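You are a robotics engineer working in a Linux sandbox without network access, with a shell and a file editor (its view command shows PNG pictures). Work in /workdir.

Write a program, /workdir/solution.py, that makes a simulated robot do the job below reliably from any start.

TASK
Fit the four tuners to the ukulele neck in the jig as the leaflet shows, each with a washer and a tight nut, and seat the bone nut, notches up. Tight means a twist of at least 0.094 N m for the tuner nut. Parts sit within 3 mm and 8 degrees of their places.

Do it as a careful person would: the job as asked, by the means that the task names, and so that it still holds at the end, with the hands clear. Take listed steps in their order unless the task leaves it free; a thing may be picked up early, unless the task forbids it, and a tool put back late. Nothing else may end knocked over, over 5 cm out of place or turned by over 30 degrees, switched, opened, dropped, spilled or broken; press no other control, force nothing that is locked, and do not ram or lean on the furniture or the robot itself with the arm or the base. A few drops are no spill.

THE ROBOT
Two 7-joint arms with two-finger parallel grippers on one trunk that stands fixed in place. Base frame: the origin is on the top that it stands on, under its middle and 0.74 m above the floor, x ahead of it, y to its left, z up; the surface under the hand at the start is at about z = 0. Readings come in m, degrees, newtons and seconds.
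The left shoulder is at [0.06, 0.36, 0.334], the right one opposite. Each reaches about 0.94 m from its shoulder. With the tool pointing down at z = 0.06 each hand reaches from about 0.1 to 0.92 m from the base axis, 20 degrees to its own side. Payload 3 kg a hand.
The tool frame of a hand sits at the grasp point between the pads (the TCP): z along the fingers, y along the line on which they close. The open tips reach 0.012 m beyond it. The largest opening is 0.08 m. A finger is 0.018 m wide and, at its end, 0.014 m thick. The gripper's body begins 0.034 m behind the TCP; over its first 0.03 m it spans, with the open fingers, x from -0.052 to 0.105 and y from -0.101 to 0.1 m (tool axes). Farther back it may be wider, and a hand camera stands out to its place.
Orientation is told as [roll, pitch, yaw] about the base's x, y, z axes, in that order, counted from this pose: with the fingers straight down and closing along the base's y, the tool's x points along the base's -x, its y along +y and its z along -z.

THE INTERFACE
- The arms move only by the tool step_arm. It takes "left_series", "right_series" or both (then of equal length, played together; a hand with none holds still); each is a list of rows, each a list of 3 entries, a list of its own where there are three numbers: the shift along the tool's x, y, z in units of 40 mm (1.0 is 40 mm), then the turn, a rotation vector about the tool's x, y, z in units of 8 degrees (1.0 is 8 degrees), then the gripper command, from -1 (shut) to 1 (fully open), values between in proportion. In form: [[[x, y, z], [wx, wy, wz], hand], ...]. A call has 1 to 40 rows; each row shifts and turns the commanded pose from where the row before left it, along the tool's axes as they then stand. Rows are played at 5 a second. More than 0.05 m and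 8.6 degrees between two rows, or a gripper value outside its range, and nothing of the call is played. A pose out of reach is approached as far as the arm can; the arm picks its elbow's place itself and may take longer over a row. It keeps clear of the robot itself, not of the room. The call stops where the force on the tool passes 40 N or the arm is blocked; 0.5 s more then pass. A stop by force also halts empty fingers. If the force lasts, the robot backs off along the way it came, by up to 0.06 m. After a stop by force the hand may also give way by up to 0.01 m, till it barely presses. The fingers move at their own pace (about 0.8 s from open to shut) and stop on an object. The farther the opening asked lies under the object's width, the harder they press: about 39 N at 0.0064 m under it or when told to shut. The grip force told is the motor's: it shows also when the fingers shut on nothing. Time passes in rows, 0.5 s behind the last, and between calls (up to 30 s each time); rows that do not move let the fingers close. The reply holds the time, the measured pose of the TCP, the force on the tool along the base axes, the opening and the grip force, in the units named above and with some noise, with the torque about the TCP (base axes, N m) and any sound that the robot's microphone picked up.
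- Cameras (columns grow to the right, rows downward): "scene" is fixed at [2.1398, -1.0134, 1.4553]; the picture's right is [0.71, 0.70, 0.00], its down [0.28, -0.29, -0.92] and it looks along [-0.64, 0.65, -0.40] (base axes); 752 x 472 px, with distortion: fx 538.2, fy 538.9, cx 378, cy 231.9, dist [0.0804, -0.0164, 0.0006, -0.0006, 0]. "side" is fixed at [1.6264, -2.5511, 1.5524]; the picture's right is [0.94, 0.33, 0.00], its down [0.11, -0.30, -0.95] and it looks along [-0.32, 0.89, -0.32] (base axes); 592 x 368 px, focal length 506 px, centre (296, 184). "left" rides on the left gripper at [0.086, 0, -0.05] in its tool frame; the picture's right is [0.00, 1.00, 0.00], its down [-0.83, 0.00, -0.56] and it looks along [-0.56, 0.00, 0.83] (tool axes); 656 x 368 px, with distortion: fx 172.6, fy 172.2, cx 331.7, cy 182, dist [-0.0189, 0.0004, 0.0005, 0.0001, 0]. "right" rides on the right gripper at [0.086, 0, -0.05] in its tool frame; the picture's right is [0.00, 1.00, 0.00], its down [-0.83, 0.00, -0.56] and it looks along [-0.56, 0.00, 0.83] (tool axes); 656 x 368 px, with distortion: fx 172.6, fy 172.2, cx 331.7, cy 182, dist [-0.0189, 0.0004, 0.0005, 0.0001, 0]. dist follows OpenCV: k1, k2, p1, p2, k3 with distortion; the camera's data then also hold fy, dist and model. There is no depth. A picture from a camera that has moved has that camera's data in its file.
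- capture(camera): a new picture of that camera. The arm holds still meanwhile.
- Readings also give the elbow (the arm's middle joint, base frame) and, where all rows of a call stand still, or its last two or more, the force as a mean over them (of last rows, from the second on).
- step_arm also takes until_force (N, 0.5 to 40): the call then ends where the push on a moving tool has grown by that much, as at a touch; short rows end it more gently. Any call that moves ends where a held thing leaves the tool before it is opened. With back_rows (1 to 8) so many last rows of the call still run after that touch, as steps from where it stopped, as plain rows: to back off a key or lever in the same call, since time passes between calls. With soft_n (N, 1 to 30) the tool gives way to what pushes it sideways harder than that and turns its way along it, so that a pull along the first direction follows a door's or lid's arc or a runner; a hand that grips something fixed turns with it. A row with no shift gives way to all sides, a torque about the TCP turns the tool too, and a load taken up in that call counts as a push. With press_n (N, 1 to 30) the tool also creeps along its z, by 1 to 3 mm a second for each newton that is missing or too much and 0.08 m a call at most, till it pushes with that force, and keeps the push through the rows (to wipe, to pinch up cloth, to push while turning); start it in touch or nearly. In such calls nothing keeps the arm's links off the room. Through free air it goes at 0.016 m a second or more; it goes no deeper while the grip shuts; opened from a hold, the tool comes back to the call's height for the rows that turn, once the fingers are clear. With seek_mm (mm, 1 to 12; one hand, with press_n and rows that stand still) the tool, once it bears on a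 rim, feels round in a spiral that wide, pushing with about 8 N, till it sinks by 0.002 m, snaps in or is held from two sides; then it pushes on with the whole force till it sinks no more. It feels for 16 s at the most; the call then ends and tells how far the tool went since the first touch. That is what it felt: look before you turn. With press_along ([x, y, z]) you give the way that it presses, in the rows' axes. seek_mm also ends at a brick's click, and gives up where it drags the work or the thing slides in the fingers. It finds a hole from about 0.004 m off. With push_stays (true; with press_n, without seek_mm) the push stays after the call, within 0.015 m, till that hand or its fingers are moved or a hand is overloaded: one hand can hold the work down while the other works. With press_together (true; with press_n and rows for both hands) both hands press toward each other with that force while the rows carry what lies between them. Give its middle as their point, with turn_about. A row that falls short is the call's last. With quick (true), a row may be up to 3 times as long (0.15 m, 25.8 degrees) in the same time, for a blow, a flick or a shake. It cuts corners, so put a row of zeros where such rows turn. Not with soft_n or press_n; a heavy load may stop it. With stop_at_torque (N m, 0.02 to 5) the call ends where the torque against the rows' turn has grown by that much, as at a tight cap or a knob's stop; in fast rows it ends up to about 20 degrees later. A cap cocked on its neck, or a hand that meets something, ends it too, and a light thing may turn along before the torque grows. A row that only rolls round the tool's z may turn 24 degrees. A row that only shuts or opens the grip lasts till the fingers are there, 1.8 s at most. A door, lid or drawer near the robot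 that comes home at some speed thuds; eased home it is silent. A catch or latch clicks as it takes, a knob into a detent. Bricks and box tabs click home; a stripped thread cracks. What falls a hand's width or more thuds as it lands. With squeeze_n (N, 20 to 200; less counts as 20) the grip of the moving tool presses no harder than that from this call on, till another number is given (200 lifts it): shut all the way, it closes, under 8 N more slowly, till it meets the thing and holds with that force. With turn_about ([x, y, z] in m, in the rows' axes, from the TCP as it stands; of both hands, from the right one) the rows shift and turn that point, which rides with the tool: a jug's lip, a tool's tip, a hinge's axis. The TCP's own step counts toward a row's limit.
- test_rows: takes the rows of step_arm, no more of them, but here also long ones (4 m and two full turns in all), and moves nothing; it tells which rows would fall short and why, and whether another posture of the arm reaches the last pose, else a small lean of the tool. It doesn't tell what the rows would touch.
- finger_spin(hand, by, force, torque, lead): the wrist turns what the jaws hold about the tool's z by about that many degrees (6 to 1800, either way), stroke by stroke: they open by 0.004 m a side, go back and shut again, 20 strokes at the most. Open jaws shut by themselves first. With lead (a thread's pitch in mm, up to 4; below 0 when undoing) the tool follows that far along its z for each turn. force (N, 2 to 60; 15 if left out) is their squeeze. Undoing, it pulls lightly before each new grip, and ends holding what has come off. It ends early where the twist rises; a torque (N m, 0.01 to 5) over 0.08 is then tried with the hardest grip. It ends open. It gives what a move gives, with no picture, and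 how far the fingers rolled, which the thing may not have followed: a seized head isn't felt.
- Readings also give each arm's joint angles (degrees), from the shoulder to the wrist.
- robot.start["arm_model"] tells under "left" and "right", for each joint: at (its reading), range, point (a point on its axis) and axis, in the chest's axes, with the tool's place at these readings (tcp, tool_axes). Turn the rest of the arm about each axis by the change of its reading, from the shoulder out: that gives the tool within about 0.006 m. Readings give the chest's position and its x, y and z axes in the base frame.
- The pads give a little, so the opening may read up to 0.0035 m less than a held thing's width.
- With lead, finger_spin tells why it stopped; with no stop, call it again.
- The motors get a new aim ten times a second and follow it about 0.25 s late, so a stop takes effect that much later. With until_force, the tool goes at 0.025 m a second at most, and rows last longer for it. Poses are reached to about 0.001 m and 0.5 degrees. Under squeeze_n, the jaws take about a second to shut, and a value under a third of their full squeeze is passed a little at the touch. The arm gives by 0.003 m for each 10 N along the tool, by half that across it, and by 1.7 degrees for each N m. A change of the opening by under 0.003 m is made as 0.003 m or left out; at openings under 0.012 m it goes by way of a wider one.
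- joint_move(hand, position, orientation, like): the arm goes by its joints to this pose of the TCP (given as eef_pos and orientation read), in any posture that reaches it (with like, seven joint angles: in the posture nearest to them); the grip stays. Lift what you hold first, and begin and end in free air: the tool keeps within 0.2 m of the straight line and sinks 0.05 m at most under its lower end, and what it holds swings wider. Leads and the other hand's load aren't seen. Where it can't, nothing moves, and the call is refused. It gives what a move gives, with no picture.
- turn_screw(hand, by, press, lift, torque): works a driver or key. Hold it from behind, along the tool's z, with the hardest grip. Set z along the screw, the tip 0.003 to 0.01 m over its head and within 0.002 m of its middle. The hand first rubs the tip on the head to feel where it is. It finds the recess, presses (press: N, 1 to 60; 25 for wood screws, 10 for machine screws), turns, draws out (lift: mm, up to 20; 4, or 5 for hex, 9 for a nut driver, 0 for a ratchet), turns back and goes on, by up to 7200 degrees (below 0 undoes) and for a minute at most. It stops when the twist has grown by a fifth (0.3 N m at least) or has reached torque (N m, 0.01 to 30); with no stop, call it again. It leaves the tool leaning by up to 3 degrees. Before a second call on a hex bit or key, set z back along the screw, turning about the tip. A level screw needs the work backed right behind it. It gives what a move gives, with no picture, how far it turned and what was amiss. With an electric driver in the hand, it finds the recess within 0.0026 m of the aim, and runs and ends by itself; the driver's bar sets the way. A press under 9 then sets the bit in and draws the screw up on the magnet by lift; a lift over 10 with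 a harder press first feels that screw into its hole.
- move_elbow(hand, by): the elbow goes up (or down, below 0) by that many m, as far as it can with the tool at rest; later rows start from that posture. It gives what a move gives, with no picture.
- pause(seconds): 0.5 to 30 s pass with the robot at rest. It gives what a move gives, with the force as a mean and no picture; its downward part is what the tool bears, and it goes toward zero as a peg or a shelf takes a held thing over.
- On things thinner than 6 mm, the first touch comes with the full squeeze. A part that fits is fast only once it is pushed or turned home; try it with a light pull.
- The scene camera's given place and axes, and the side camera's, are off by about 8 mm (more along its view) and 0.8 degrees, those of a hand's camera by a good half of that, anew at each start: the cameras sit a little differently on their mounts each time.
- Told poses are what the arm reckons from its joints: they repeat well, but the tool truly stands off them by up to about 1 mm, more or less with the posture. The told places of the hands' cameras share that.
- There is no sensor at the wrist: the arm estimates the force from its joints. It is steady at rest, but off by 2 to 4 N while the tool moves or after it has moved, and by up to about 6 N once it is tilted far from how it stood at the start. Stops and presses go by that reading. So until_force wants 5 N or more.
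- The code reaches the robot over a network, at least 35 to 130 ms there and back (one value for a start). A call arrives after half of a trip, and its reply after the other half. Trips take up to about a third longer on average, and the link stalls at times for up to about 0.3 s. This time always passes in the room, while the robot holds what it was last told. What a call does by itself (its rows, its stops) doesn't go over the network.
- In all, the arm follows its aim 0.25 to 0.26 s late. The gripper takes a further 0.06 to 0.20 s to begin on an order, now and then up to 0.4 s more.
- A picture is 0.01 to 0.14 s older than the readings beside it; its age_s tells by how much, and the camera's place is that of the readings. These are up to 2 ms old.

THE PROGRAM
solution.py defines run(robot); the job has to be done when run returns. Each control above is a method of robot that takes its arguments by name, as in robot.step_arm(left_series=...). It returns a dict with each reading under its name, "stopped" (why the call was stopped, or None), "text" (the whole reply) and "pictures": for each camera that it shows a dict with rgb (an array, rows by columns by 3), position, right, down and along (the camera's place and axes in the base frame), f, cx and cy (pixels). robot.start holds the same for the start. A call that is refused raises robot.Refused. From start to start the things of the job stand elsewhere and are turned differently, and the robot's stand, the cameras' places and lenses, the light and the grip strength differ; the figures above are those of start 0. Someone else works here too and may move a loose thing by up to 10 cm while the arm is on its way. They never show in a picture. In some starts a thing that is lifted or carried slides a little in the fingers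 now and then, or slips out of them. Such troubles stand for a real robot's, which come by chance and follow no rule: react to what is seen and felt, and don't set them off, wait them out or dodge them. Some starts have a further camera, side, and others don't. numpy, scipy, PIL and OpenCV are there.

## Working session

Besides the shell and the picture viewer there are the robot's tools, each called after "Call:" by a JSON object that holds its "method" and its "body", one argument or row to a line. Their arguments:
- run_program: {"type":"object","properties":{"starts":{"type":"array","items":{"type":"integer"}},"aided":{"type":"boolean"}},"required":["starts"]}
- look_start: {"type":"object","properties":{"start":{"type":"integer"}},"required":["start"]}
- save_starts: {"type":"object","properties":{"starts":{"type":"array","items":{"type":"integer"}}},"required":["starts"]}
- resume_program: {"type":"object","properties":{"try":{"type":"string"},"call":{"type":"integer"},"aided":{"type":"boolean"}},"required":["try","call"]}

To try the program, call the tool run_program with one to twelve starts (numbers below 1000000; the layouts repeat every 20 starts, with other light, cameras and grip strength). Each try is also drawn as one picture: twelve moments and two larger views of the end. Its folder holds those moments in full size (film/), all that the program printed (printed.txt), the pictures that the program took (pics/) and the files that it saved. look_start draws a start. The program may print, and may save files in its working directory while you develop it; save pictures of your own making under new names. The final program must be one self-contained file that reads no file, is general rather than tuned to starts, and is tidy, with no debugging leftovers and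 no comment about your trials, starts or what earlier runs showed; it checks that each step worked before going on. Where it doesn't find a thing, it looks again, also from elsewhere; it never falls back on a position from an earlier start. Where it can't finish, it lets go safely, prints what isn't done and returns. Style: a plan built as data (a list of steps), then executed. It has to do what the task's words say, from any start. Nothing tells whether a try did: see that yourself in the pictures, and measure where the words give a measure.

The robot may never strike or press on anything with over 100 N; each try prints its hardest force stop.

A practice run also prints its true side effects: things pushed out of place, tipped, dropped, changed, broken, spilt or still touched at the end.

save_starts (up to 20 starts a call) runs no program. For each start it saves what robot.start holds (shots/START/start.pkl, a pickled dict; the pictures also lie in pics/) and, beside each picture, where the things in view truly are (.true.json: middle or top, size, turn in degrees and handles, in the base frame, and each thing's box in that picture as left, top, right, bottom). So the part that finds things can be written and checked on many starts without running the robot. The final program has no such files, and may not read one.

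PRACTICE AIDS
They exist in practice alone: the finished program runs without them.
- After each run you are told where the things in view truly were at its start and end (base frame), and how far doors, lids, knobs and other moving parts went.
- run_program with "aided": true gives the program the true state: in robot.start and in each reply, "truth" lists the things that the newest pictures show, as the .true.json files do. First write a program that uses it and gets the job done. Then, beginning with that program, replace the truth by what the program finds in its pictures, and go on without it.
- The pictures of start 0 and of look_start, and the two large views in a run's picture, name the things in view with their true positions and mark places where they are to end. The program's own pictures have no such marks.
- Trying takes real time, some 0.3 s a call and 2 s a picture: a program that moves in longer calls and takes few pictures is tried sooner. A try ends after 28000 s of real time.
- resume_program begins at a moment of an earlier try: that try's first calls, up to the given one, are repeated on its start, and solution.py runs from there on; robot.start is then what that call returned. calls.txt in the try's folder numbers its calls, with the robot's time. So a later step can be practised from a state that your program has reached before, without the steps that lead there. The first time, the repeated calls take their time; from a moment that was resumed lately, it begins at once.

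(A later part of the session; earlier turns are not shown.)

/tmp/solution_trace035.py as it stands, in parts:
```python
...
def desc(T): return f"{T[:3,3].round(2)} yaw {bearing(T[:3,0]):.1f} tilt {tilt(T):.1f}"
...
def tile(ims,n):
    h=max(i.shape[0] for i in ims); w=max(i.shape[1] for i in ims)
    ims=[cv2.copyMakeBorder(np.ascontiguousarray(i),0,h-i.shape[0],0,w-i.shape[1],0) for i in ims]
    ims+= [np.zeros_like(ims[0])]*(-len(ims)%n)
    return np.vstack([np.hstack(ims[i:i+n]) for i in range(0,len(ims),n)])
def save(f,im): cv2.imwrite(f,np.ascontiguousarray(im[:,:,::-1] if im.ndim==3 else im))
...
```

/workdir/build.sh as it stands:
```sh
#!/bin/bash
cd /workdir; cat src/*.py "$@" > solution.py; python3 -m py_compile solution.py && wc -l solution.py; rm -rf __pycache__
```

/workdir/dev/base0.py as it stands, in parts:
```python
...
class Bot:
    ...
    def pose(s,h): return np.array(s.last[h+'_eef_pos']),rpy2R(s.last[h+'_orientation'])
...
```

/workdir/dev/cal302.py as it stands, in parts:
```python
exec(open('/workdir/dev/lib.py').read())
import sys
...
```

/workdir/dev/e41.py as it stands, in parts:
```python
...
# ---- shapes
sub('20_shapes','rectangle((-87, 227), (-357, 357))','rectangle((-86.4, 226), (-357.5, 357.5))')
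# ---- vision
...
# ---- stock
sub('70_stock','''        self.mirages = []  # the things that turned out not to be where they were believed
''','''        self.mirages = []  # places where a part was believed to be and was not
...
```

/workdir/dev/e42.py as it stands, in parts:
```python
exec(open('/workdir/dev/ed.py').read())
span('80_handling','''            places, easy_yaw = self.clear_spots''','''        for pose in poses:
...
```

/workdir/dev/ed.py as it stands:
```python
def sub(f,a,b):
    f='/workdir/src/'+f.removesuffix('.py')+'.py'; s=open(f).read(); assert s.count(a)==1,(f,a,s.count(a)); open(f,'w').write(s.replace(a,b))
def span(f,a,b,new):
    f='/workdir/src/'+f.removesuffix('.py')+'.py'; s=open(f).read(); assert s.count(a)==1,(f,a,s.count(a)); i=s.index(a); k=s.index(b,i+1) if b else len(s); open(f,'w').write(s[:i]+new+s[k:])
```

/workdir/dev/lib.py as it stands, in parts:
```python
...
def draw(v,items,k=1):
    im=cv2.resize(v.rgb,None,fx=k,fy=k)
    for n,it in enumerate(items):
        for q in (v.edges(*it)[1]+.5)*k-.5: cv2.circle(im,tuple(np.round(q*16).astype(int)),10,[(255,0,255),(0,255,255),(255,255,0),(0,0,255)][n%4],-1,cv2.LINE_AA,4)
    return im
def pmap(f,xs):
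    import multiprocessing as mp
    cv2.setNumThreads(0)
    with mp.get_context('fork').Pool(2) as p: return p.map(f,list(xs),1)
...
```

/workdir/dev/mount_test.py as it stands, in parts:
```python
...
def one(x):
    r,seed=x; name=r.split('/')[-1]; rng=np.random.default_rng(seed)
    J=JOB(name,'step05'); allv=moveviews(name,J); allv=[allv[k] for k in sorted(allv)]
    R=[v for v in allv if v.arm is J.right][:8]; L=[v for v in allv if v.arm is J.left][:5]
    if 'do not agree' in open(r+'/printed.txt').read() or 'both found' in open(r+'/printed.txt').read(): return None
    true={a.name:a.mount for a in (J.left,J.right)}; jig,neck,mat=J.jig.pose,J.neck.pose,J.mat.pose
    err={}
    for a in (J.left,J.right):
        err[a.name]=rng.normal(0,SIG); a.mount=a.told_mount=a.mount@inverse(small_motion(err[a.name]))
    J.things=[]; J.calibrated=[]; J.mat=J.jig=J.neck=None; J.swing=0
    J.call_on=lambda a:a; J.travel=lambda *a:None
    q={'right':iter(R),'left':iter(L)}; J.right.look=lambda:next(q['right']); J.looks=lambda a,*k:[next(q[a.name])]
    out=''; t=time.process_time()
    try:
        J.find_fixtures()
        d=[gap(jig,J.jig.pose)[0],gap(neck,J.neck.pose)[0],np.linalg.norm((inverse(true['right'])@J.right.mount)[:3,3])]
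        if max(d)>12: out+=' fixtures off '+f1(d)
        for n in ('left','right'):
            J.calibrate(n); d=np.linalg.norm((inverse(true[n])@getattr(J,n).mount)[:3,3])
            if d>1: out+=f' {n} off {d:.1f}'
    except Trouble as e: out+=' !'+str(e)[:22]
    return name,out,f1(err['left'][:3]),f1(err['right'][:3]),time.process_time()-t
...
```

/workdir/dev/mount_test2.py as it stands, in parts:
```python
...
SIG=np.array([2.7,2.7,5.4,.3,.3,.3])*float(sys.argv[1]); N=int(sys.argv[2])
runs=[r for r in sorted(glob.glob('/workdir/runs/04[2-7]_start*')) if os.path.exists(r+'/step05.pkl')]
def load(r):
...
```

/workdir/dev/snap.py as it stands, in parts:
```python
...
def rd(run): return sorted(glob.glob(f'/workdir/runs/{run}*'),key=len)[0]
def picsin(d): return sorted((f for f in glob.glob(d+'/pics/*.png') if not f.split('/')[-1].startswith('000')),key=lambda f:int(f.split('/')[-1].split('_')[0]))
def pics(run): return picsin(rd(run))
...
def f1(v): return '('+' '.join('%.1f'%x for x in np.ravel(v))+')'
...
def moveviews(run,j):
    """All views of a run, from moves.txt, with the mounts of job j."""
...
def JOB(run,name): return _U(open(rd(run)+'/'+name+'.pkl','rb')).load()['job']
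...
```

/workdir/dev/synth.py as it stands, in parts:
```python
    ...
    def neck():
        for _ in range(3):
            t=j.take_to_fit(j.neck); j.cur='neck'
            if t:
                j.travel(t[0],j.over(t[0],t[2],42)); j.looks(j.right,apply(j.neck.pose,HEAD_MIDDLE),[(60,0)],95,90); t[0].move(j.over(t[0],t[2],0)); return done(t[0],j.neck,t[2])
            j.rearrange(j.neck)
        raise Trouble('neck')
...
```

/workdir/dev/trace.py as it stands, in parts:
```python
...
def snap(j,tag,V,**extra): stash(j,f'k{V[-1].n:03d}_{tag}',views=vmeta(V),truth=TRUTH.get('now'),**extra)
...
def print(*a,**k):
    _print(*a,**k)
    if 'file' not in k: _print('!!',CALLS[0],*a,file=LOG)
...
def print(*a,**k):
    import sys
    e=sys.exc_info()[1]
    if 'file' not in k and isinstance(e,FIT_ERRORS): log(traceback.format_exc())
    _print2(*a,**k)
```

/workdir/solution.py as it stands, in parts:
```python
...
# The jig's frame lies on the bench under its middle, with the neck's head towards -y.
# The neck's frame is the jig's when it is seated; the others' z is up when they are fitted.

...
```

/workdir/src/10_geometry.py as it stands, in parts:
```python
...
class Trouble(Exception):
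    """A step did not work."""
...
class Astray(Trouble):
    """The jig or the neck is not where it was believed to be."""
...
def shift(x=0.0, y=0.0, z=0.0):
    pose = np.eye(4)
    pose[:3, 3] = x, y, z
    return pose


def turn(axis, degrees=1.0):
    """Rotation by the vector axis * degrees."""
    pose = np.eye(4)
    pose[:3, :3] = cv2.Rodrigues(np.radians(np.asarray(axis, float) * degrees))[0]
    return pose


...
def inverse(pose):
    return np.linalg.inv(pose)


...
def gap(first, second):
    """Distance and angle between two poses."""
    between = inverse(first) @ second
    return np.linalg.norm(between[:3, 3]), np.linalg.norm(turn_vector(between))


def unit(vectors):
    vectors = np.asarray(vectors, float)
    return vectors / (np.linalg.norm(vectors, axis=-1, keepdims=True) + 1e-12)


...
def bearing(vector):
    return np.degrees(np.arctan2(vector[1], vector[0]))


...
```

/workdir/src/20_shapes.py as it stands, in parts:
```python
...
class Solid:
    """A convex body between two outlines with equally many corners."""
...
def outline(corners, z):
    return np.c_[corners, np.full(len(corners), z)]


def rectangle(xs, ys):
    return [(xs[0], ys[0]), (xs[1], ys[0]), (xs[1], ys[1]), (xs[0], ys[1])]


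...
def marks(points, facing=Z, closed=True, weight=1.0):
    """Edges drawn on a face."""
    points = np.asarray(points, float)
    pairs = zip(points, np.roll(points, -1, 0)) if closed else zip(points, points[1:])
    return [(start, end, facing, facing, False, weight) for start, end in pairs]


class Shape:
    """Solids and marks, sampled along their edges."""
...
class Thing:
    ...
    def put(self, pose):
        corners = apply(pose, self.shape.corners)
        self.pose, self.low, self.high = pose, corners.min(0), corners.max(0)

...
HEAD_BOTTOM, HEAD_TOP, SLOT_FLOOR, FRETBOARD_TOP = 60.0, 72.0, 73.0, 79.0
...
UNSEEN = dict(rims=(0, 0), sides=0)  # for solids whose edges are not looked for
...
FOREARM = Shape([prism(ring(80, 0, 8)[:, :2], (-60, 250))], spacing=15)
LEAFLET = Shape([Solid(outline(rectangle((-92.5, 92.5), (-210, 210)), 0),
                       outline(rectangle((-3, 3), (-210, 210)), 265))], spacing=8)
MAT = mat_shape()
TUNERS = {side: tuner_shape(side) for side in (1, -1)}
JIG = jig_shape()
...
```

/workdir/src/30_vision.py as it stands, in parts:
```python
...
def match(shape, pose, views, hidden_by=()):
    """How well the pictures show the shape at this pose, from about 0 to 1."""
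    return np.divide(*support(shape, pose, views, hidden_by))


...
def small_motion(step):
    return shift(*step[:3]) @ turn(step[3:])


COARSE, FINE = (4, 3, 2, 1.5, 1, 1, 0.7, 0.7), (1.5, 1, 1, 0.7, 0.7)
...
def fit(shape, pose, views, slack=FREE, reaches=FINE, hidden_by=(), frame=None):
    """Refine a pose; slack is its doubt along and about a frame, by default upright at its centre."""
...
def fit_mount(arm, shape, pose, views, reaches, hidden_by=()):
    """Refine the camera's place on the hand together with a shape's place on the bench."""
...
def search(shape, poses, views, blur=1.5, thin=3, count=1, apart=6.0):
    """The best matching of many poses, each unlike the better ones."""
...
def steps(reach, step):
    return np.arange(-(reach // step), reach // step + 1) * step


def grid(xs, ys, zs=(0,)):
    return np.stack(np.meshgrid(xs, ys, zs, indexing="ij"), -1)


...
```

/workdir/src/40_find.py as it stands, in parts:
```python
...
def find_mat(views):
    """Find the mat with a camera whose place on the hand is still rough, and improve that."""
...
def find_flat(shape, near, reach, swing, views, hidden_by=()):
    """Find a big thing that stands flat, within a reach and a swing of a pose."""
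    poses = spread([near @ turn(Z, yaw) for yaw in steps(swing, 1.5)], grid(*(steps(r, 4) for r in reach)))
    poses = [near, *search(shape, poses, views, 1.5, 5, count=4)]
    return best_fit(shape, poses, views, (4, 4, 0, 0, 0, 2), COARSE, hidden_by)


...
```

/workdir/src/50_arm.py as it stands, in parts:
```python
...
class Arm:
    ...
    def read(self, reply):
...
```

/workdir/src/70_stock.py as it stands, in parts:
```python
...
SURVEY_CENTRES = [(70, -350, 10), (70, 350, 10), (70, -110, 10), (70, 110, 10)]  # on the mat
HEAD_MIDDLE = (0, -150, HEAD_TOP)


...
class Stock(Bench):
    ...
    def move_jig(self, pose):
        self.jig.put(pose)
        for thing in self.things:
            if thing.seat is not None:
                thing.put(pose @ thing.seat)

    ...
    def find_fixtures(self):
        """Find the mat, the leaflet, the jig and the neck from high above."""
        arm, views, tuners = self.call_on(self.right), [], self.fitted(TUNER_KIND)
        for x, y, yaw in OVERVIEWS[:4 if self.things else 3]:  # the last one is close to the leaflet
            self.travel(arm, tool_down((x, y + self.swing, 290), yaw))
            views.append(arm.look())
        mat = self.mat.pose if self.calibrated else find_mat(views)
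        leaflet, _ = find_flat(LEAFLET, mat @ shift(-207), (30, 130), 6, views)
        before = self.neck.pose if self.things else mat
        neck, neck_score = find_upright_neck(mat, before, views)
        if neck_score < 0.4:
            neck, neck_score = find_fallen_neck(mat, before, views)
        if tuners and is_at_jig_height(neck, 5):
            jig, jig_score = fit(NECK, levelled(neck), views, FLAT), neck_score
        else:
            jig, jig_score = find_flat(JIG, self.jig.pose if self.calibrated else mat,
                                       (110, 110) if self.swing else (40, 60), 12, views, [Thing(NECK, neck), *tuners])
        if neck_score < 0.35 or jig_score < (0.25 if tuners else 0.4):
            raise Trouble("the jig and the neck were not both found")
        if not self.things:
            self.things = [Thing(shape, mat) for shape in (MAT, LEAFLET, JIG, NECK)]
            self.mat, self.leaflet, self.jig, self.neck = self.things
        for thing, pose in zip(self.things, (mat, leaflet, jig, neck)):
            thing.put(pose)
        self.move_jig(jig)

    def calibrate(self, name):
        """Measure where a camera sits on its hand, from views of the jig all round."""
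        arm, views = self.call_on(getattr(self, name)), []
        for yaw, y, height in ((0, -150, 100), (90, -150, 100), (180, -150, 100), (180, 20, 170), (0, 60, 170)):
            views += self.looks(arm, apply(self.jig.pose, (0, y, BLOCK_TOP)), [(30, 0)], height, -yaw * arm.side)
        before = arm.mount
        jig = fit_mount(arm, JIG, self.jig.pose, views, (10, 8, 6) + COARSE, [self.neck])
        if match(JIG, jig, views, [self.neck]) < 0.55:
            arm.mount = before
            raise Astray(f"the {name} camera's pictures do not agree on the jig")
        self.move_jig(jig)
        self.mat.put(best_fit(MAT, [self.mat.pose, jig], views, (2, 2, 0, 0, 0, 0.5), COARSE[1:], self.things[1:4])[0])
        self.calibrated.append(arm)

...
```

View /workdir/v/a.png

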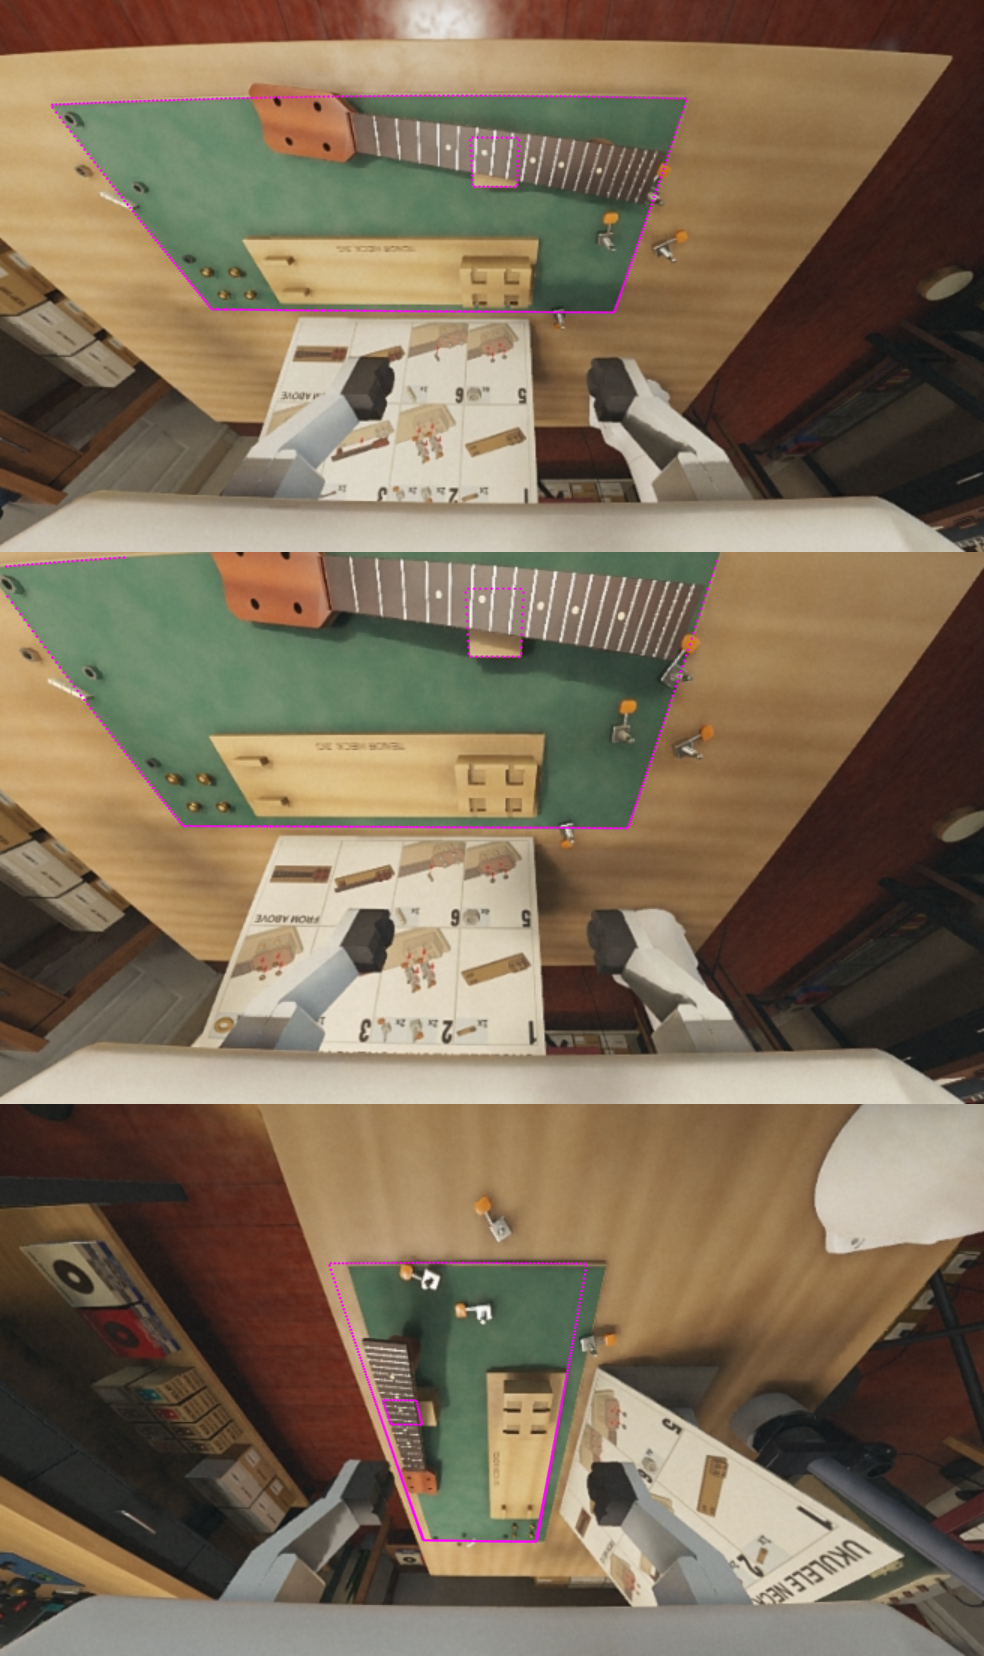

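```bash
cd /workdir && python3 - <<'E'
exec(open('/workdir/dev/ed.py').read())
sub('70_stock','''        before = arm.mount
        jig = fit_mount(arm, JIG, self.jig.pose, views, (10, 8, 6) + COARSE, [self.neck])
        if match(JIG, jig, views, [self.neck]) < 0.55:
            arm.mount = before
            raise Astray(f"the {name} camera's pictures do not agree on the jig")
        self.move_jig(jig)
''','''        before, options = arm.mount, []
        for mount in [before] + [arm.told_mount @ shift(*offset) for offset in MOUNT_OFFSETS]:
            arm.mount = mount
            jig = fit_mount(arm, JIG, self.jig.pose, views, (10, 8, 6) + COARSE, [self.neck])
            options.append((match(JIG, jig, views, [self.neck]), jig, arm.mount))
        score, jig, arm.mount = max(options, key=lambda option: option[0])
        if score < 0.55:
            arm.mount = before
            raise Astray(f"the {name} camera's pictures do not agree on the jig")
        for thing in (self.leaflet, self.neck):  # they were found from the same pictures as the jig
            thing.put(shift(*(jig - self.jig.pose)[:3, 3]) @ thing.pose)
        self.move_jig(jig)
''')
sub('70_stock','''HEAD_MIDDLE = (0, -150, HEAD_TOP)
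''','''MOUNT_OFFSETS = grid(steps(8, 8), steps(8, 8), steps(13, 13)).reshape(-1, 3)  # of a camera from its told place
HEAD_MIDDLE = (0, -150, HEAD_TOP)
''')
s=open('dev/mount_test.py').read()
s=s.replace("""        if max(d)>12: out+=' fixtures off '+f1(d)
""","""        note=' fixtures off '+f1(d) if max(d)>12 else ''
""").replace("""    except Trouble as e: out+=' !'+str(e)[:22]""","""        d=[gap(jig,J.jig.pose)[0],gap(neck,J.neck.pose)[0],gap(mat,J.mat.pose)[0],gap(leaf,J.leaflet.pose)[0]]
        if max(d)>8 or note: out+=' after '+f1(d)+note
    except Trouble as e: out+=' !'+str(e)[:22]+note""").replace("jig,neck,mat=J.jig.pose,J.neck.pose,J.mat.pose","jig,neck,mat,leaf=J.jig.pose,J.neck.pose,J.mat.pose,J.leaflet.pose; note=''")
open('dev/mount_test.py','w').write(s)
E
time OMP_NUM_THREADS=1 timeout 575 python3 dev/mount_test.py 2 54
```

```text
044_start141  !the left camera's pict fixtures off (29.1 28.5 29.2) (6.8 4.2 10.4) (-1.0 6.1 -4.7)
044_start149  !the left camera's pict fixtures off (19.4 24.1 18.9) (-2.1 1.4 6.6) (4.2 1.5 12.5)
044_start154  after (0.0 1.2 0.0 3.1) fixtures off (15.1 15.3 15.0) (2.2 -3.0 6.4) (-0.5 3.3 19.8)
045_start120  !the left camera's pict fixtures off (19.6 15.6 20.1) (4.9 -2.5 -14.2) (-13.8 -8.3 6.6)
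047_start164  after (0.0 2.8 0.0 124.5) (7.8 0.6 3.5) (-2.0 -5.5 4.1)
047_start177  !the left camera's pict fixtures off (28.5 27.4 28.8) (-3.1 -3.4 0.9) (-4.3 9.6 -3.8)
53 tried 6 bad; cpu 18.2
real	8m51.224s
user	17m19.997s
sys	0m5.681s
```

```bash
cd /workdir && cat > dev/leaf.py <<'E'
import glob,re,collections
D=collections.defaultdict(list)
for r in sorted(glob.glob('/workdir/runs/0[34]*_start*')):
    try: L=[l for l in open(r+'/log.txt') if l.startswith(' fixtures')]
    except: continue
    for i,l in enumerate(L):
        m=re.search(r'jig \[ *([-\d.]+) +([-\d.]+).*leaf \(([-\d.]+) ([-\d.]+)\) ([-\d.]+)',l)
        if m: D[int(r.split('start')[1])%20].append((round(float(m[3])-float(m[1])),round(float(m[4])-float(m[2])),float(m[5]),r.split('/')[-1],i))
import numpy as np
for k in sorted(D):
    a=np.array([x[:3] for x in D[k]]); med=np.median(a,0)
    print(k,len(a),med,[x for x in D[k] if np.abs(np.array(x[:2])-med[:2]).max()>8])
E
python3 dev/leaf.py
```

```text
0 8 [-210.    -12.      0.44] [(-210, -40, 0.42, '035_start0', 0)]
1 6 [-204.5    2.     0.4] []
2 4 [-212.     18.5     0.34] []
3 4 [-212.5     -9.       0.445] []
4 5 [-211.     50.      0.34] [(-186, -66, 0.33, '047_start164', 0)]
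5 4 [-210.5     10.5      0.455] []
6 2 [-205.5     4.      0.37] []
7 5 [-212.     20.      0.35] []
8 8 [-206.5    -14.5      0.485] []
9 12 [-204.       1.       0.365] []
10 4 [-207.      74.       0.365] []
11 5 [-205.      0.      0.38] []
12 4 [-205.5     3.5     0.34] []
13 4 [-204.     3.5    0.4] []
14 4 [-211.      28.5      0.315] []
15 3 [-208.     15.      0.43] []
16 15 [-210.     15.      0.34] [(-266, 100, 0.3, '043_start136', 1), (-254, 109, 0.34, '043_start136', 2), (-196, 18, 0.35, '045_start156', 1), (-268, 105, 0.34, '045_start156', 2), (-186, -2, 0.33, '047_start156', 0)]
17 10 [-207.5    -1.5     0.35] []
18 5 [-207.     24.      0.42] []
19 3 [-210.     27.      0.32] []
```

```bash
cd /workdir && cat > dev/leaf2.py <<'E'
exec(open('/workdir/dev/snap.py').read())
ims=[]
for name,ns,rel in (('047_start164',(1,2,3),(-211,50)),('047_start156',(1,2,3),(-210,15))):
    J=JOB(name,'step05'); V=moveviews(name,J); V=[V[n] for n in ns]
    good=fit(LEAFLET,J.mat.pose@shift(*rel),V,(4,4,0,0,0,2),COARSE)
    print(name,desc(inverse(J.mat.pose)@J.leaflet.pose),match(LEAFLET,J.leaflet.pose,V),desc(inverse(J.mat.pose)@good),match(LEAFLET,good,V))
    ims+=[draw(v,[(LEAFLET,J.leaflet.pose),(LEAFLET,good)],1) for v in V]
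save('/workdir/v/a.png',tile(ims,3))
E
rm -f v/a.png; OMP_NUM_THREADS=1 python3 dev/leaf2.py; grep -h -o "ukulele leaflet.\{0,200\}" -r shots/*/pics/*scene*.true.json 2>/dev/null | head -2; ls shots | tr '\n' ' '
```

```text
047_start164 [-187.36  -69.15    0.  ] yaw 0.4 tilt 0.0 0.2952927431406645 [-211.18   49.04    0.  ] yaw 1.9 tilt 0.0 0.3365653098497547
047_start156 [-185.61   -3.08    0.  ] yaw -0.3 tilt 0.0 0.26986830500808157 [-206.41   12.99    0.  ] yaw 0.8 tilt 0.0 0.3328075574144491
ukulele leaflet", "centre": [0.17, 0.06, 0.133], "size": [0.42, 0.193, 0.265], "yaw": 90.0, "tilt": 0, "foot_top_z": [0.0, 0.265], "box": [192, 267, 300, 363]}]}
ukulele leaflet", "centre": [0.215, 0.036, 0.133], "size": [0.42, 0.193, 0.265], "yaw": 88.0, "tilt": 0, "foot_top_z": [0.0, 0.265], "box": [154, 266, 280, 364]}]}
0 1 10 11 12 13 14 15 16 17 18 19 2 3 4 5 6 7 8 9 
```

View /workdir/v/a.png

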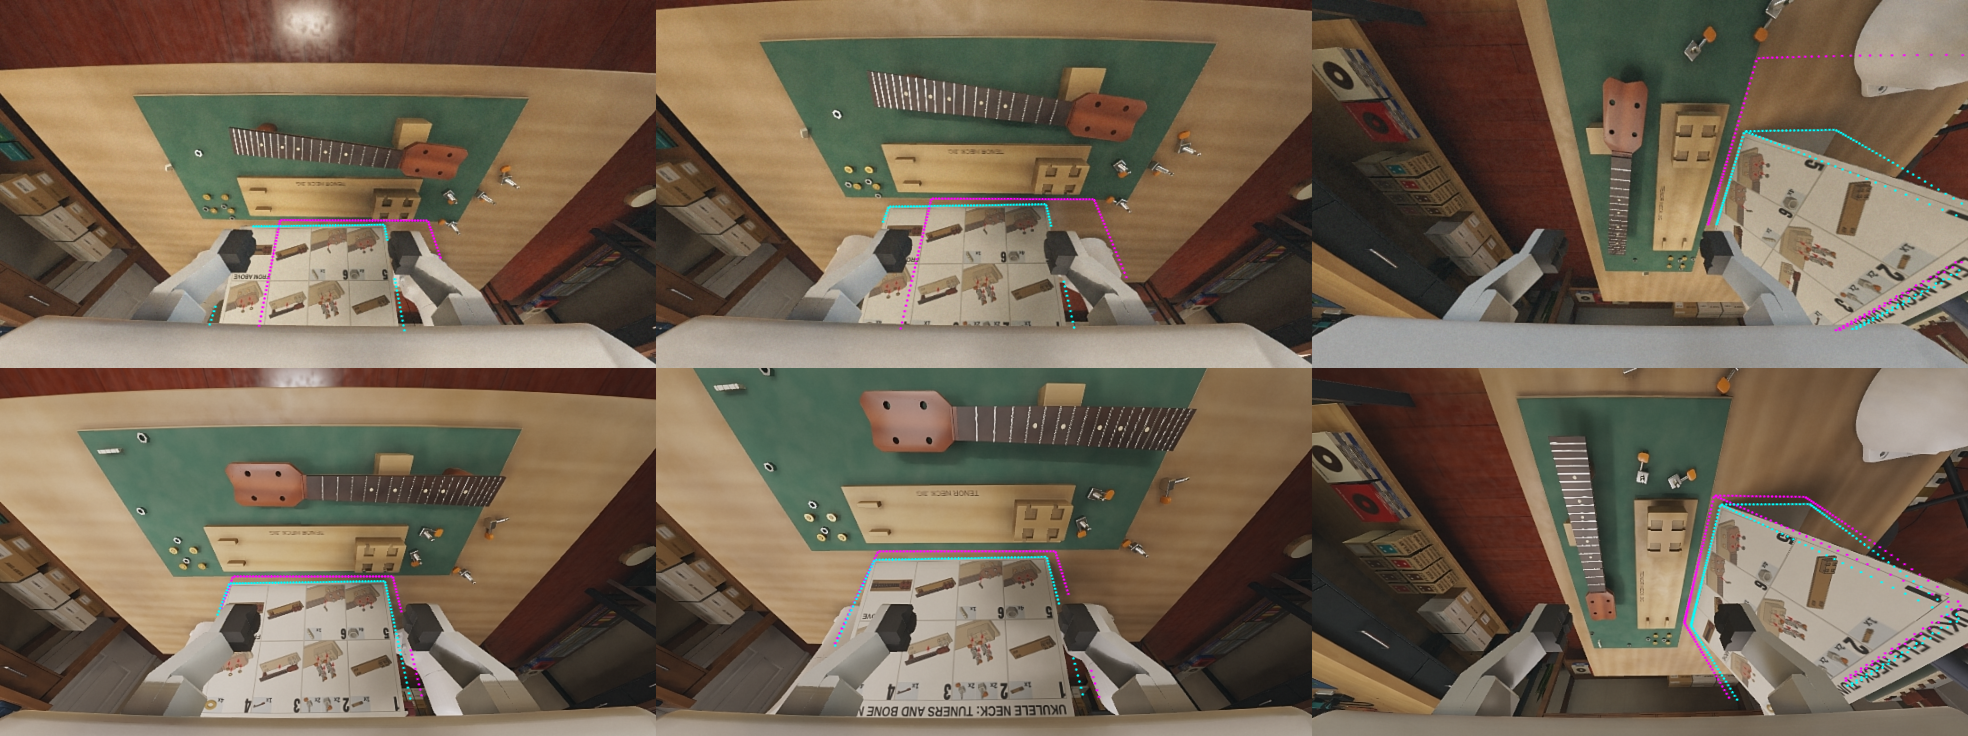

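```bash
cd /workdir && cat > dev/leaf3.py <<'E'
import sys; sys.argv=['x','0','0']; __name__='lib'
exec(open('/workdir/dev/mount_test2.py').read()); __name__='__main__'
TRUE={}
for s in range(20):
    for f in glob.glob(f'/workdir/shots/{s}/pics/*.true.json'):
        d=json.load(open(f)); 
        for t in (d['things'] if isinstance(d,dict) and 'things' in d else [x for v in d.values() if isinstance(v,list) for x in v if isinstance(x,dict)]):
            if 'leaflet' in t['name']: TRUE[s]=shift(*np.array(t['centre'][:2])*1000)@turn(Z,t['yaw']-90)
print(len(TRUE))
def sheet(foot,top,h=265,z0=0,half=210,lines=()):
    c=np.array([(foot,-half,z0),(foot,half,z0),(top,half,h),(top,-half,h)],float); n=unit(np.cross(c[1]-c[0],c[2]-c[1]))
    return Shape([Solid(c-3*n,c-2*n,**UNSEEN)],marks(c,n),spacing=8)
D=[]
for r in runs[:24]:
    name,J,R,L=load(r); s=int(name.split('start')[1])%20
    if s in TRUE: D.append((name,J,R[:3],TRUE[s]))
for foot in (90,92.5,96,99):
    print(foot,[ '%.2f'%np.mean([match(S,T,V) for _,J,V,T in D]) for top in range(-60,5,6) for S in [sheet(foot,top)]])
E
OMP_NUM_THREADS=1 python3 dev/leaf3.py
```

```text
3
90 ['0.61', '0.63', '0.58', '0.55', '0.51', '0.49', '0.45', '0.41', '0.38', '0.37', '0.35']
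92.5 ['0.68', '0.71', '0.66', '0.61', '0.57', '0.54', '0.49', '0.46', '0.43', '0.42', '0.40']
96 ['0.69', '0.71', '0.64', '0.58', '0.53', '0.50', '0.45', '0.42', '0.39', '0.38', '0.36']
99 ['0.57', '0.58', '0.51', '0.43', '0.37', '0.34', '0.30', '0.27', '0.24', '0.23', '0.21']
```

```bash
cd /workdir && cat > dev/leaf4.py <<'E'
src=open('/workdir/dev/leaf3.py').read().split('D=[]')[0]; exec(src)
S=sheet(94,-54)
def one(r):
    name,J,R,L=load(r); s=int(name.split('start')[1])%20
    p,m=find_flat(S,J.mat.pose@shift(-207),(30,130),6,R[:3]); L=inverse(J.mat.pose)@p
    return s,name,L[0,3],L[1,3],bearing(L[:3,0]),m,(gap(p,TRUE[s])[0] if s in TRUE else -1)
res=pmap(one,runs)
for s in range(20):
    print(s,[(round(x[2]),round(x[3]),round(x[4]),round(float(x[5]),2))+((round(x[6]),) if x[6]>=0 else ()) for x in res if x[0]==s])
E
time OMP_NUM_THREADS=1 python3 dev/leaf4.py
```

```text
3
0 [(-211, -14, -2, 0.76), (-211, -14, -2, 0.75), (-211, -14, -2, 0.74)]
1 [(-204, -2, -1, 0.75), (-204, -2, -1, 0.87), (-203, -1, 0, 0.86), (-204, -1, -1, 0.74)]
2 [(-213, 18, 0, 0.76), (-213, 17, 1, 0.67)]
3 [(-213, -9, 1, 0.81)]
4 [(-211, 48, 2, 0.77), (-211, 48, 2, 0.74), (-212, 49, 3, 0.74)]
5 [(-211, 11, 0, 0.67)]
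6 [(-206, -2, 1, 0.67)]
7 [(-213, 15, 0, 0.63), (-213, 16, 0, 0.75), (-214, 15, 0, 0.74)]
8 [(-206, -15, -1, 0.78), (-207, -14, -1, 0.78), (-206, -14, -1, 0.73), (-206, -14, -1, 0.76), (-207, -14, -1, 0.78)]
9 [(-205, -1, 0, 0.74), (-205, -2, 0, 0.81), (-204, -1, 0, 0.7)]
10 [(-207, 70, 2, 0.82)]
11 [(-205, -2, 0, 0.78), (-206, -2, 1, 0.77)]
12 [(-206, -1, 0, 0.75, 1), (-205, -2, 0, 0.73, 1)]
13 [(-205, -1, 0, 0.79), (-205, -1, 0, 0.72)]
14 [(-212, 25, -1, 0.68, 2), (-211, 25, -2, 0.7, 1), (-212, 25, -1, 0.64, 2)]
15 [(-208, 15, 1, 0.71, 0)]
16 [(-210, 12, 1, 0.75), (-211, 12, 1, 0.7), (-210, 12, 1, 0.78), (-208, 12, 0, 0.81), (-209, 12, 1, 0.75), (-207, 12, 1, 0.81), (-210, 11, 1, 0.75), (-211, 12, 1, 0.72), (-209, 11, 1, 0.74)]
17 [(-206, -6, -1, 0.82), (-205, -5, -2, 0.77), (-206, -5, -2, 0.74), (-206, -4, -2, 0.71)]
18 [(-208, 22, 2, 0.74), (-208, 22, 2, 0.77), (-208, 22, 2, 0.74)]
19 [(-211, 24, 0, 0.7)]
real	0m11.874s
user	0m21.774s
sys	0m0.865s
```

```bash
cd /workdir && python3 - <<'E'
exec(open('/workdir/dev/ed.py').read())
sub('20_shapes','''LEAFLET = Shape([Solid(outline(rectangle((-92.5, 92.5), (-210, 210)), 0),
                       outline(rectangle((-3, 3), (-210, 210)), 265))], spacing=8)
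''','''LEAFLET, SHEET = (  # the room that is left to the leaflet on its stand, and its printed face
    Shape([Solid(outline(rectangle(foot, (-210, 210)), 0), outline(rectangle(top, (-210, 210)), 265))], spacing=8)
    for foot, top in (((-92.5, 92.5), (-3, 3)), ((93.5, 94), (-54.5, -54))))
''')
sub('70_stock','leaflet, _ = find_flat(LEAFLET, mat','leaflet, _ = find_flat(SHEET, mat')
E
sed -i 's/^S=sheet(94,-54)/S=SHEET/' dev/leaf4.py; OMP_NUM_THREADS=1 python3 dev/leaf4.py; grep -n "LEAFLET" src/*
```

```text
3
0 [(-211, -14, -2, 0.77), (-211, -14, -2, 0.74), (-211, -14, -2, 0.75)]
1 [(-204, -2, 0, 0.77), (-205, -2, 0, 0.83), (-203, -1, 0, 0.87), (-206, -2, 1, 0.72)]
2 [(-213, 18, 0, 0.8), (-213, 17, 1, 0.69)]
3 [(-213, -9, 1, 0.82)]
4 [(-210, 48, 2, 0.79), (-211, 48, 3, 0.75), (-212, 49, 3, 0.75)]
5 [(-212, 11, 0, 0.66)]
6 [(-206, -2, 1, 0.7)]
7 [(-213, 15, 0, 0.64), (-213, 16, 0, 0.8), (-214, 15, 0, 0.78)]
8 [(-206, -14, -1, 0.78), (-207, -14, -1, 0.78), (-206, -14, -1, 0.73), (-206, -14, -1, 0.77), (-207, -14, -1, 0.78)]
9 [(-205, -1, 0, 0.76), (-205, -2, 0, 0.84), (-204, -1, 0, 0.71)]
10 [(-207, 70, 2, 0.86)]
11 [(-205, -2, 0, 0.79), (-206, -2, 1, 0.8)]
12 [(-206, -1, 1, 0.78, 1), (-205, -2, 0, 0.77, 1)]
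13 [(-206, -1, 1, 0.82), (-205, -1, 0, 0.73)]
14 [(-211, 25, -1, 0.74, 2), (-211, 25, -2, 0.75, 1), (-211, 25, -1, 0.68, 2)]
15 [(-208, 15, 1, 0.71, 1)]
16 [(-210, 12, 1, 0.79), (-211, 12, 2, 0.72), (-210, 12, 1, 0.82), (-208, 12, 1, 0.84), (-209, 12, 1, 0.8), (-207, 12, 1, 0.84), (-210, 11, 1, 0.79), (-211, 11, 1, 0.75), (-209, 11, 1, 0.76)]
17 [(-207, -6, -1, 0.82), (-204, -6, -2, 0.77), (-208, -5, 0, 0.73), (-204, -4, -1, 0.77)]
18 [(-208, 21, 2, 0.73), (-208, 22, 2, 0.78), (-208, 22, 2, 0.73)]
19 [(-211, 24, 1, 0.73)]
src/20_shapes.py:239:LEAFLET, SHEET = (  # the room that is left to the leaflet on its stand, and its printed face
src/70_stock.py:124:            self.things = [Thing(shape, mat) for shape in (MAT, LEAFLET, JIG, NECK)]
```

```bash
cd /workdir && python3 - <<'E'
exec(open('/workdir/dev/ed.py').read())
sub('70_stock','leaflet, _ = find_flat(SHEET, mat','leaflet, leaflet_score = find_flat(SHEET, mat')
sub('70_stock','''        if neck_score < 0.35 or jig_score < (0.25 if tuners else 0.4):
            raise Trouble("the jig and the neck were not both found")''','''        if min(leaflet_score, neck_score) < 0.35 or jig_score < (0.25 if tuners else 0.4):
            raise Trouble("the leaflet, the jig and the neck were not all found")''')
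E
cat > dev/mt4.py <<'E'
import sys; sys.argv=['x','2.5','0']; __name__='lib'
exec(open('/workdir/dev/mount_test2.py').read()); __name__='__main__'
sets=[]
for r in sorted(glob.glob('/workdir/runs/0[34]*_start*')):
    if not os.path.exists(r+'/step05.pkl') or not os.path.exists(r+'/moves.txt'): continue
    if sum(l.startswith(' fixtures') for l in open(r+'/log.txt'))<2: continue
    name=r.split('/')[-1]
    try: J=JOB(name,'step05'); J.right.told_mount; V=moveviews(name,J)
    except Exception as e: continue
    hi=[n for n in sorted(V) if n>3 and V[n].arm is J.right and abs(V[n].tool[2,3]-290)<2]
    for k in range(0,min(len(hi)-3,8),4): sets.append((name,J,[V[n] for n in hi[k:k+4]]))
print(len(sets))
def one(i):
    name,J,V=sets[i%len(sets)]; a=J.right; true=a.mount; told=a.told_mount; rng=np.random.default_rng(i)
    leaf=find_flat(SHEET,J.mat.pose@shift(-207),(30,130),6,V)[1]
    e=rng.normal(0,SIG); a.told_mount=true@inverse(small_motion(e)); p=find_mat(V); out=name,f1(e[:3]),gap(p,J.mat.pose)[0],np.linalg.norm((inverse(true)@a.mount)[:3,3]),leaf
    a.mount,a.told_mount=true,told; return out
res=pmap(one,range(48))
for x in res:
    if x[2]>7 or x[3]>9: print(*x)
print(np.median([x[2:] for x in res],0),'leaf min',min(x[4] for x in res))
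E
time OMP_NUM_THREADS=1 python3 dev/mt4.py
```

```text
5
043_start136 (2.3 5.5 4.5) 26.355448272602064 24.995887825465726 0.637559204648662
045_start156 (-4.4 -1.2 22.5) 10.66315243352475 17.033001813693524 0.6601877289839039
043_start136 (7.1 12.0 -34.5) 2.8848469638044656 26.31870410225618 0.637559204648662
045_start156 (-11.7 -9.0 -18.4) 16.98305640398217 34.663637967009194 0.7027581001981845
045_start156 (-5.4 1.6 -22.4) 21.35020404372416 13.252108907007544 0.6601877289839039
043_start136 (0.2 9.2 16.5) 14.373332255085176 18.908792703271832 0.637559204648662
044_start120 (-0.0 7.1 10.0) 10.42959805245422 14.573108111283329 0.6758420794590294
045_start156 (12.3 -20.8 12.9) 37.86438964471719 45.88597904824291 0.7027581001981845
045_start156 (-2.5 6.7 5.6) 13.111852871828438 6.262165381001929 0.6601877289839039
043_start136 (2.4 10.2 -24.1) 10.20436317895222 15.224900340730319 0.637559204648662
045_start156 (3.7 1.5 -0.8) 11.32679775020201 6.275168071974295 0.7027581001981845
043_start136 (-13.0 -20.4 15.6) 13.029052790156879 24.600749267220532 0.637559204648662
044_start120 (8.5 5.2 13.0) 10.787680863692726 13.132765928107524 0.6758420794590294
045_start156 (-0.3 -8.5 34.7) 19.264336478120317 27.064268714661534 0.6601877289839039
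043_start136 (-7.7 -7.2 -10.2) 19.107197708884474 15.193596798500685 0.6410774361912422
[2.56 2.27 0.66] leaf min 0.637559204648662
real	2m45.241s
user	5m14.937s
sys	0m5.122s
```

```bash
cd /workdir && cat > dev/endclean.py <<'E'
"""Crops of the last close pictures of clean runs: the head and the bone nut."""
exec(open('/workdir/dev/lib.py').read())
import sys
ims=[]
for r in sorted(glob.glob(f'/workdir/runs/{sys.argv[1]}_start*')):
    if 'are fitted' not in open(r+'/printed.txt').read(): continue
    P=sorted((f for f in glob.glob(r+'/pics/*.png') if not f.split('/')[-1].startswith('000')),key=lambda f:int(f.split('/')[-1].split('_')[0]))
    im=cv2.imread(P[-2])[20:230,328-110:328+110]
    im=cv2.resize(im,None,fx=2.2,fy=2.2,interpolation=cv2.INTER_CUBIC); cv2.putText(im,r.split('start')[1],(5,22),0,0.8,(255,255,255),2); ims.append(im[:,:,::-1])
save('/workdir/v/a.png',tile(ims,4))
E
rm -f v/a.png; python3 dev/endclean.py 048; ./build.sh; awk 'length>120' solution.py | wc -l; OMP_NUM_THREADS=1 timeout 300 python3 dev/mount_test.py 1 8
```

```text
2208 solution.py
0
8 tried 0 bad; cpu 19.0
```

View /workdir/v/a.png

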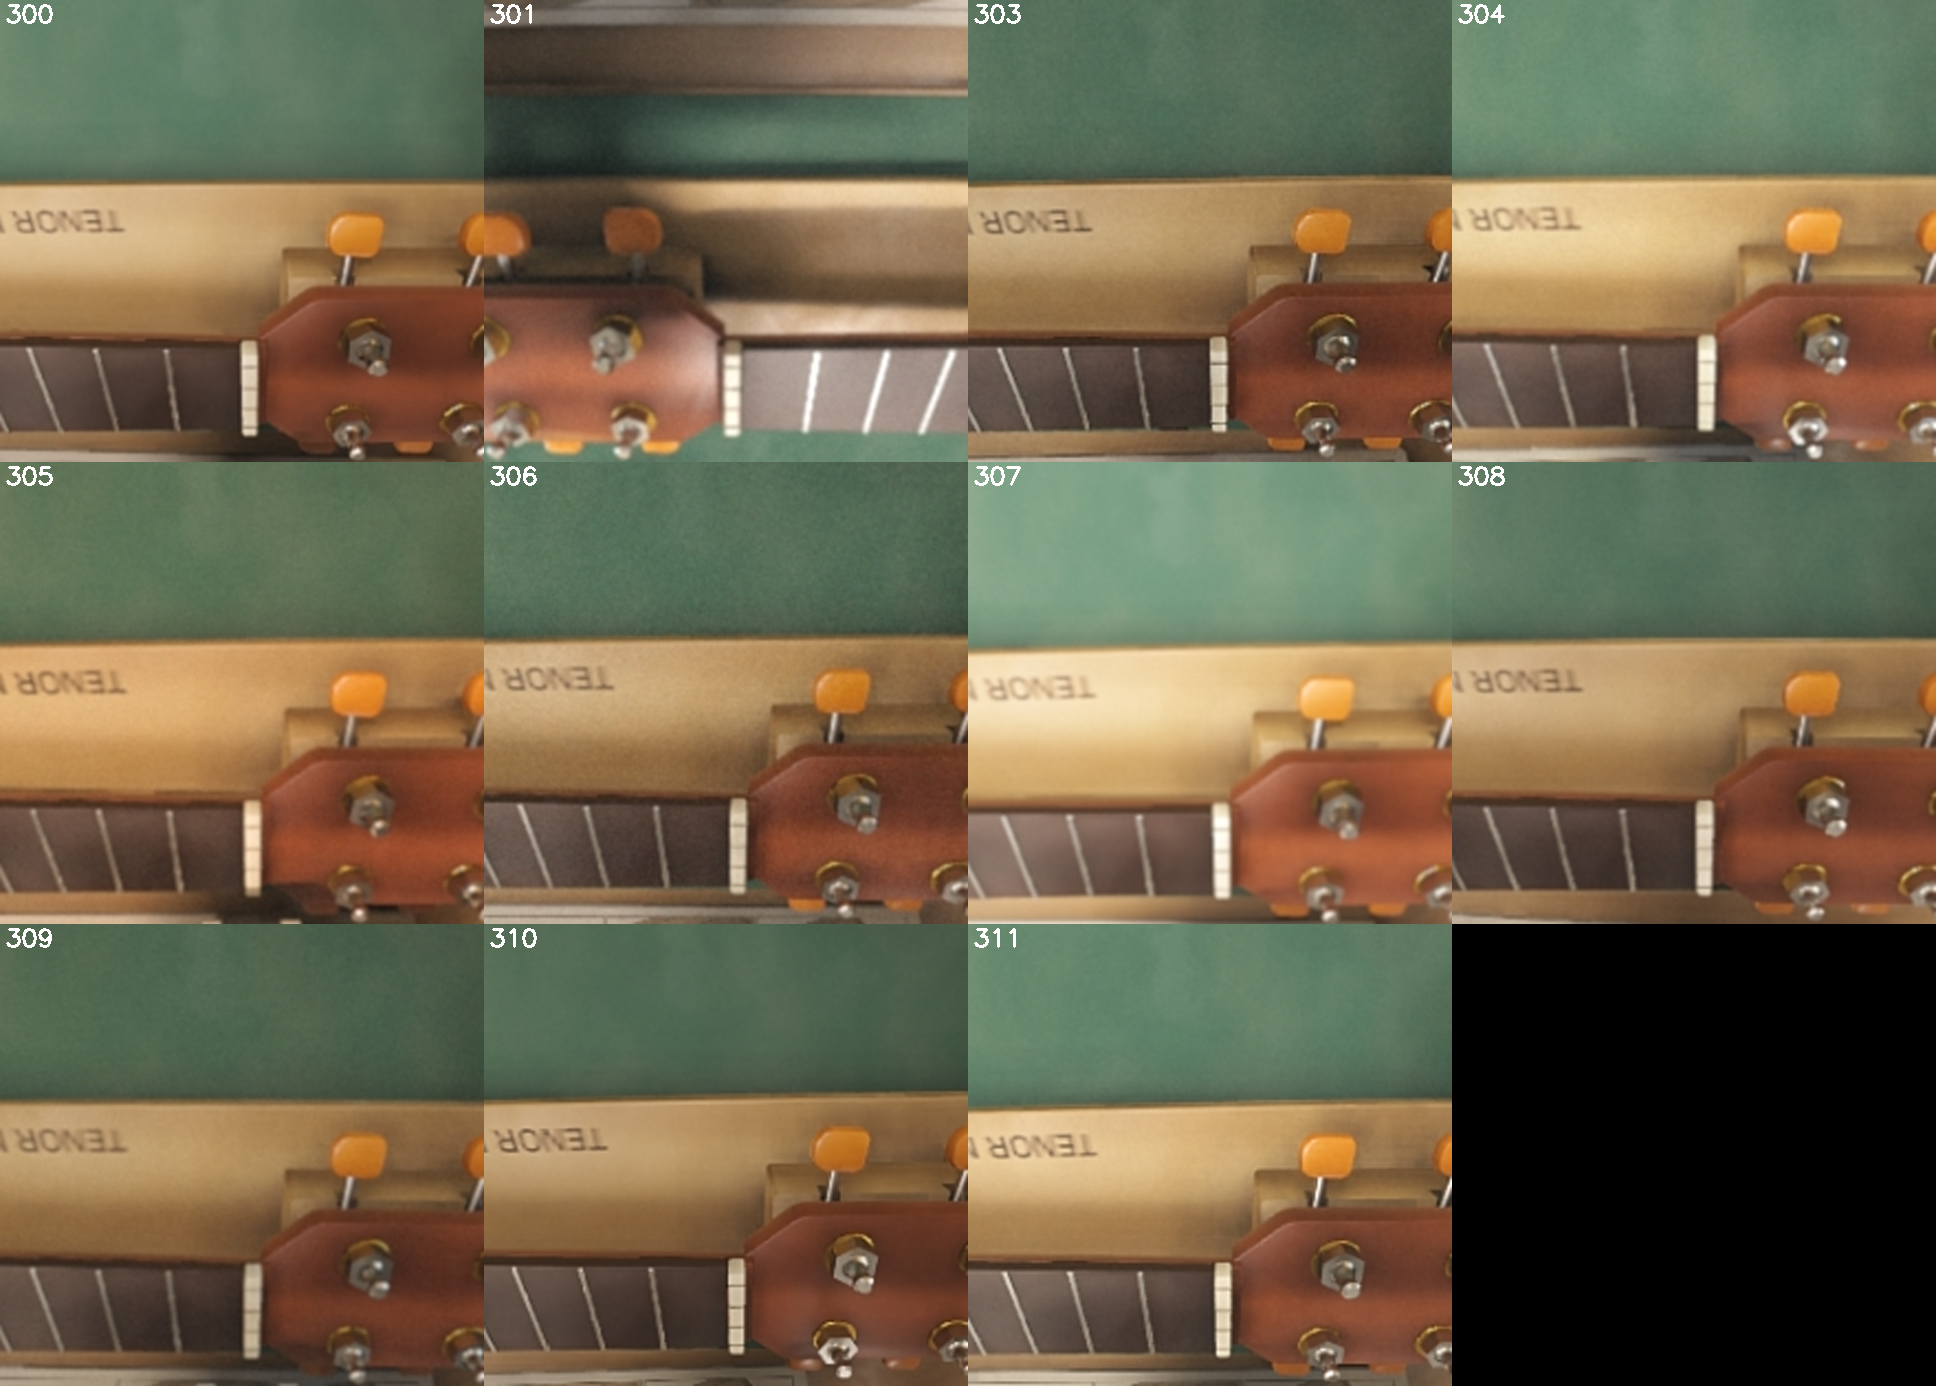

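```bash
cd /workdir && cp -r src backup/src_049 && ./build.sh && cp solution.py backup/solution_049.py
```

```text
2208 solution.py
```

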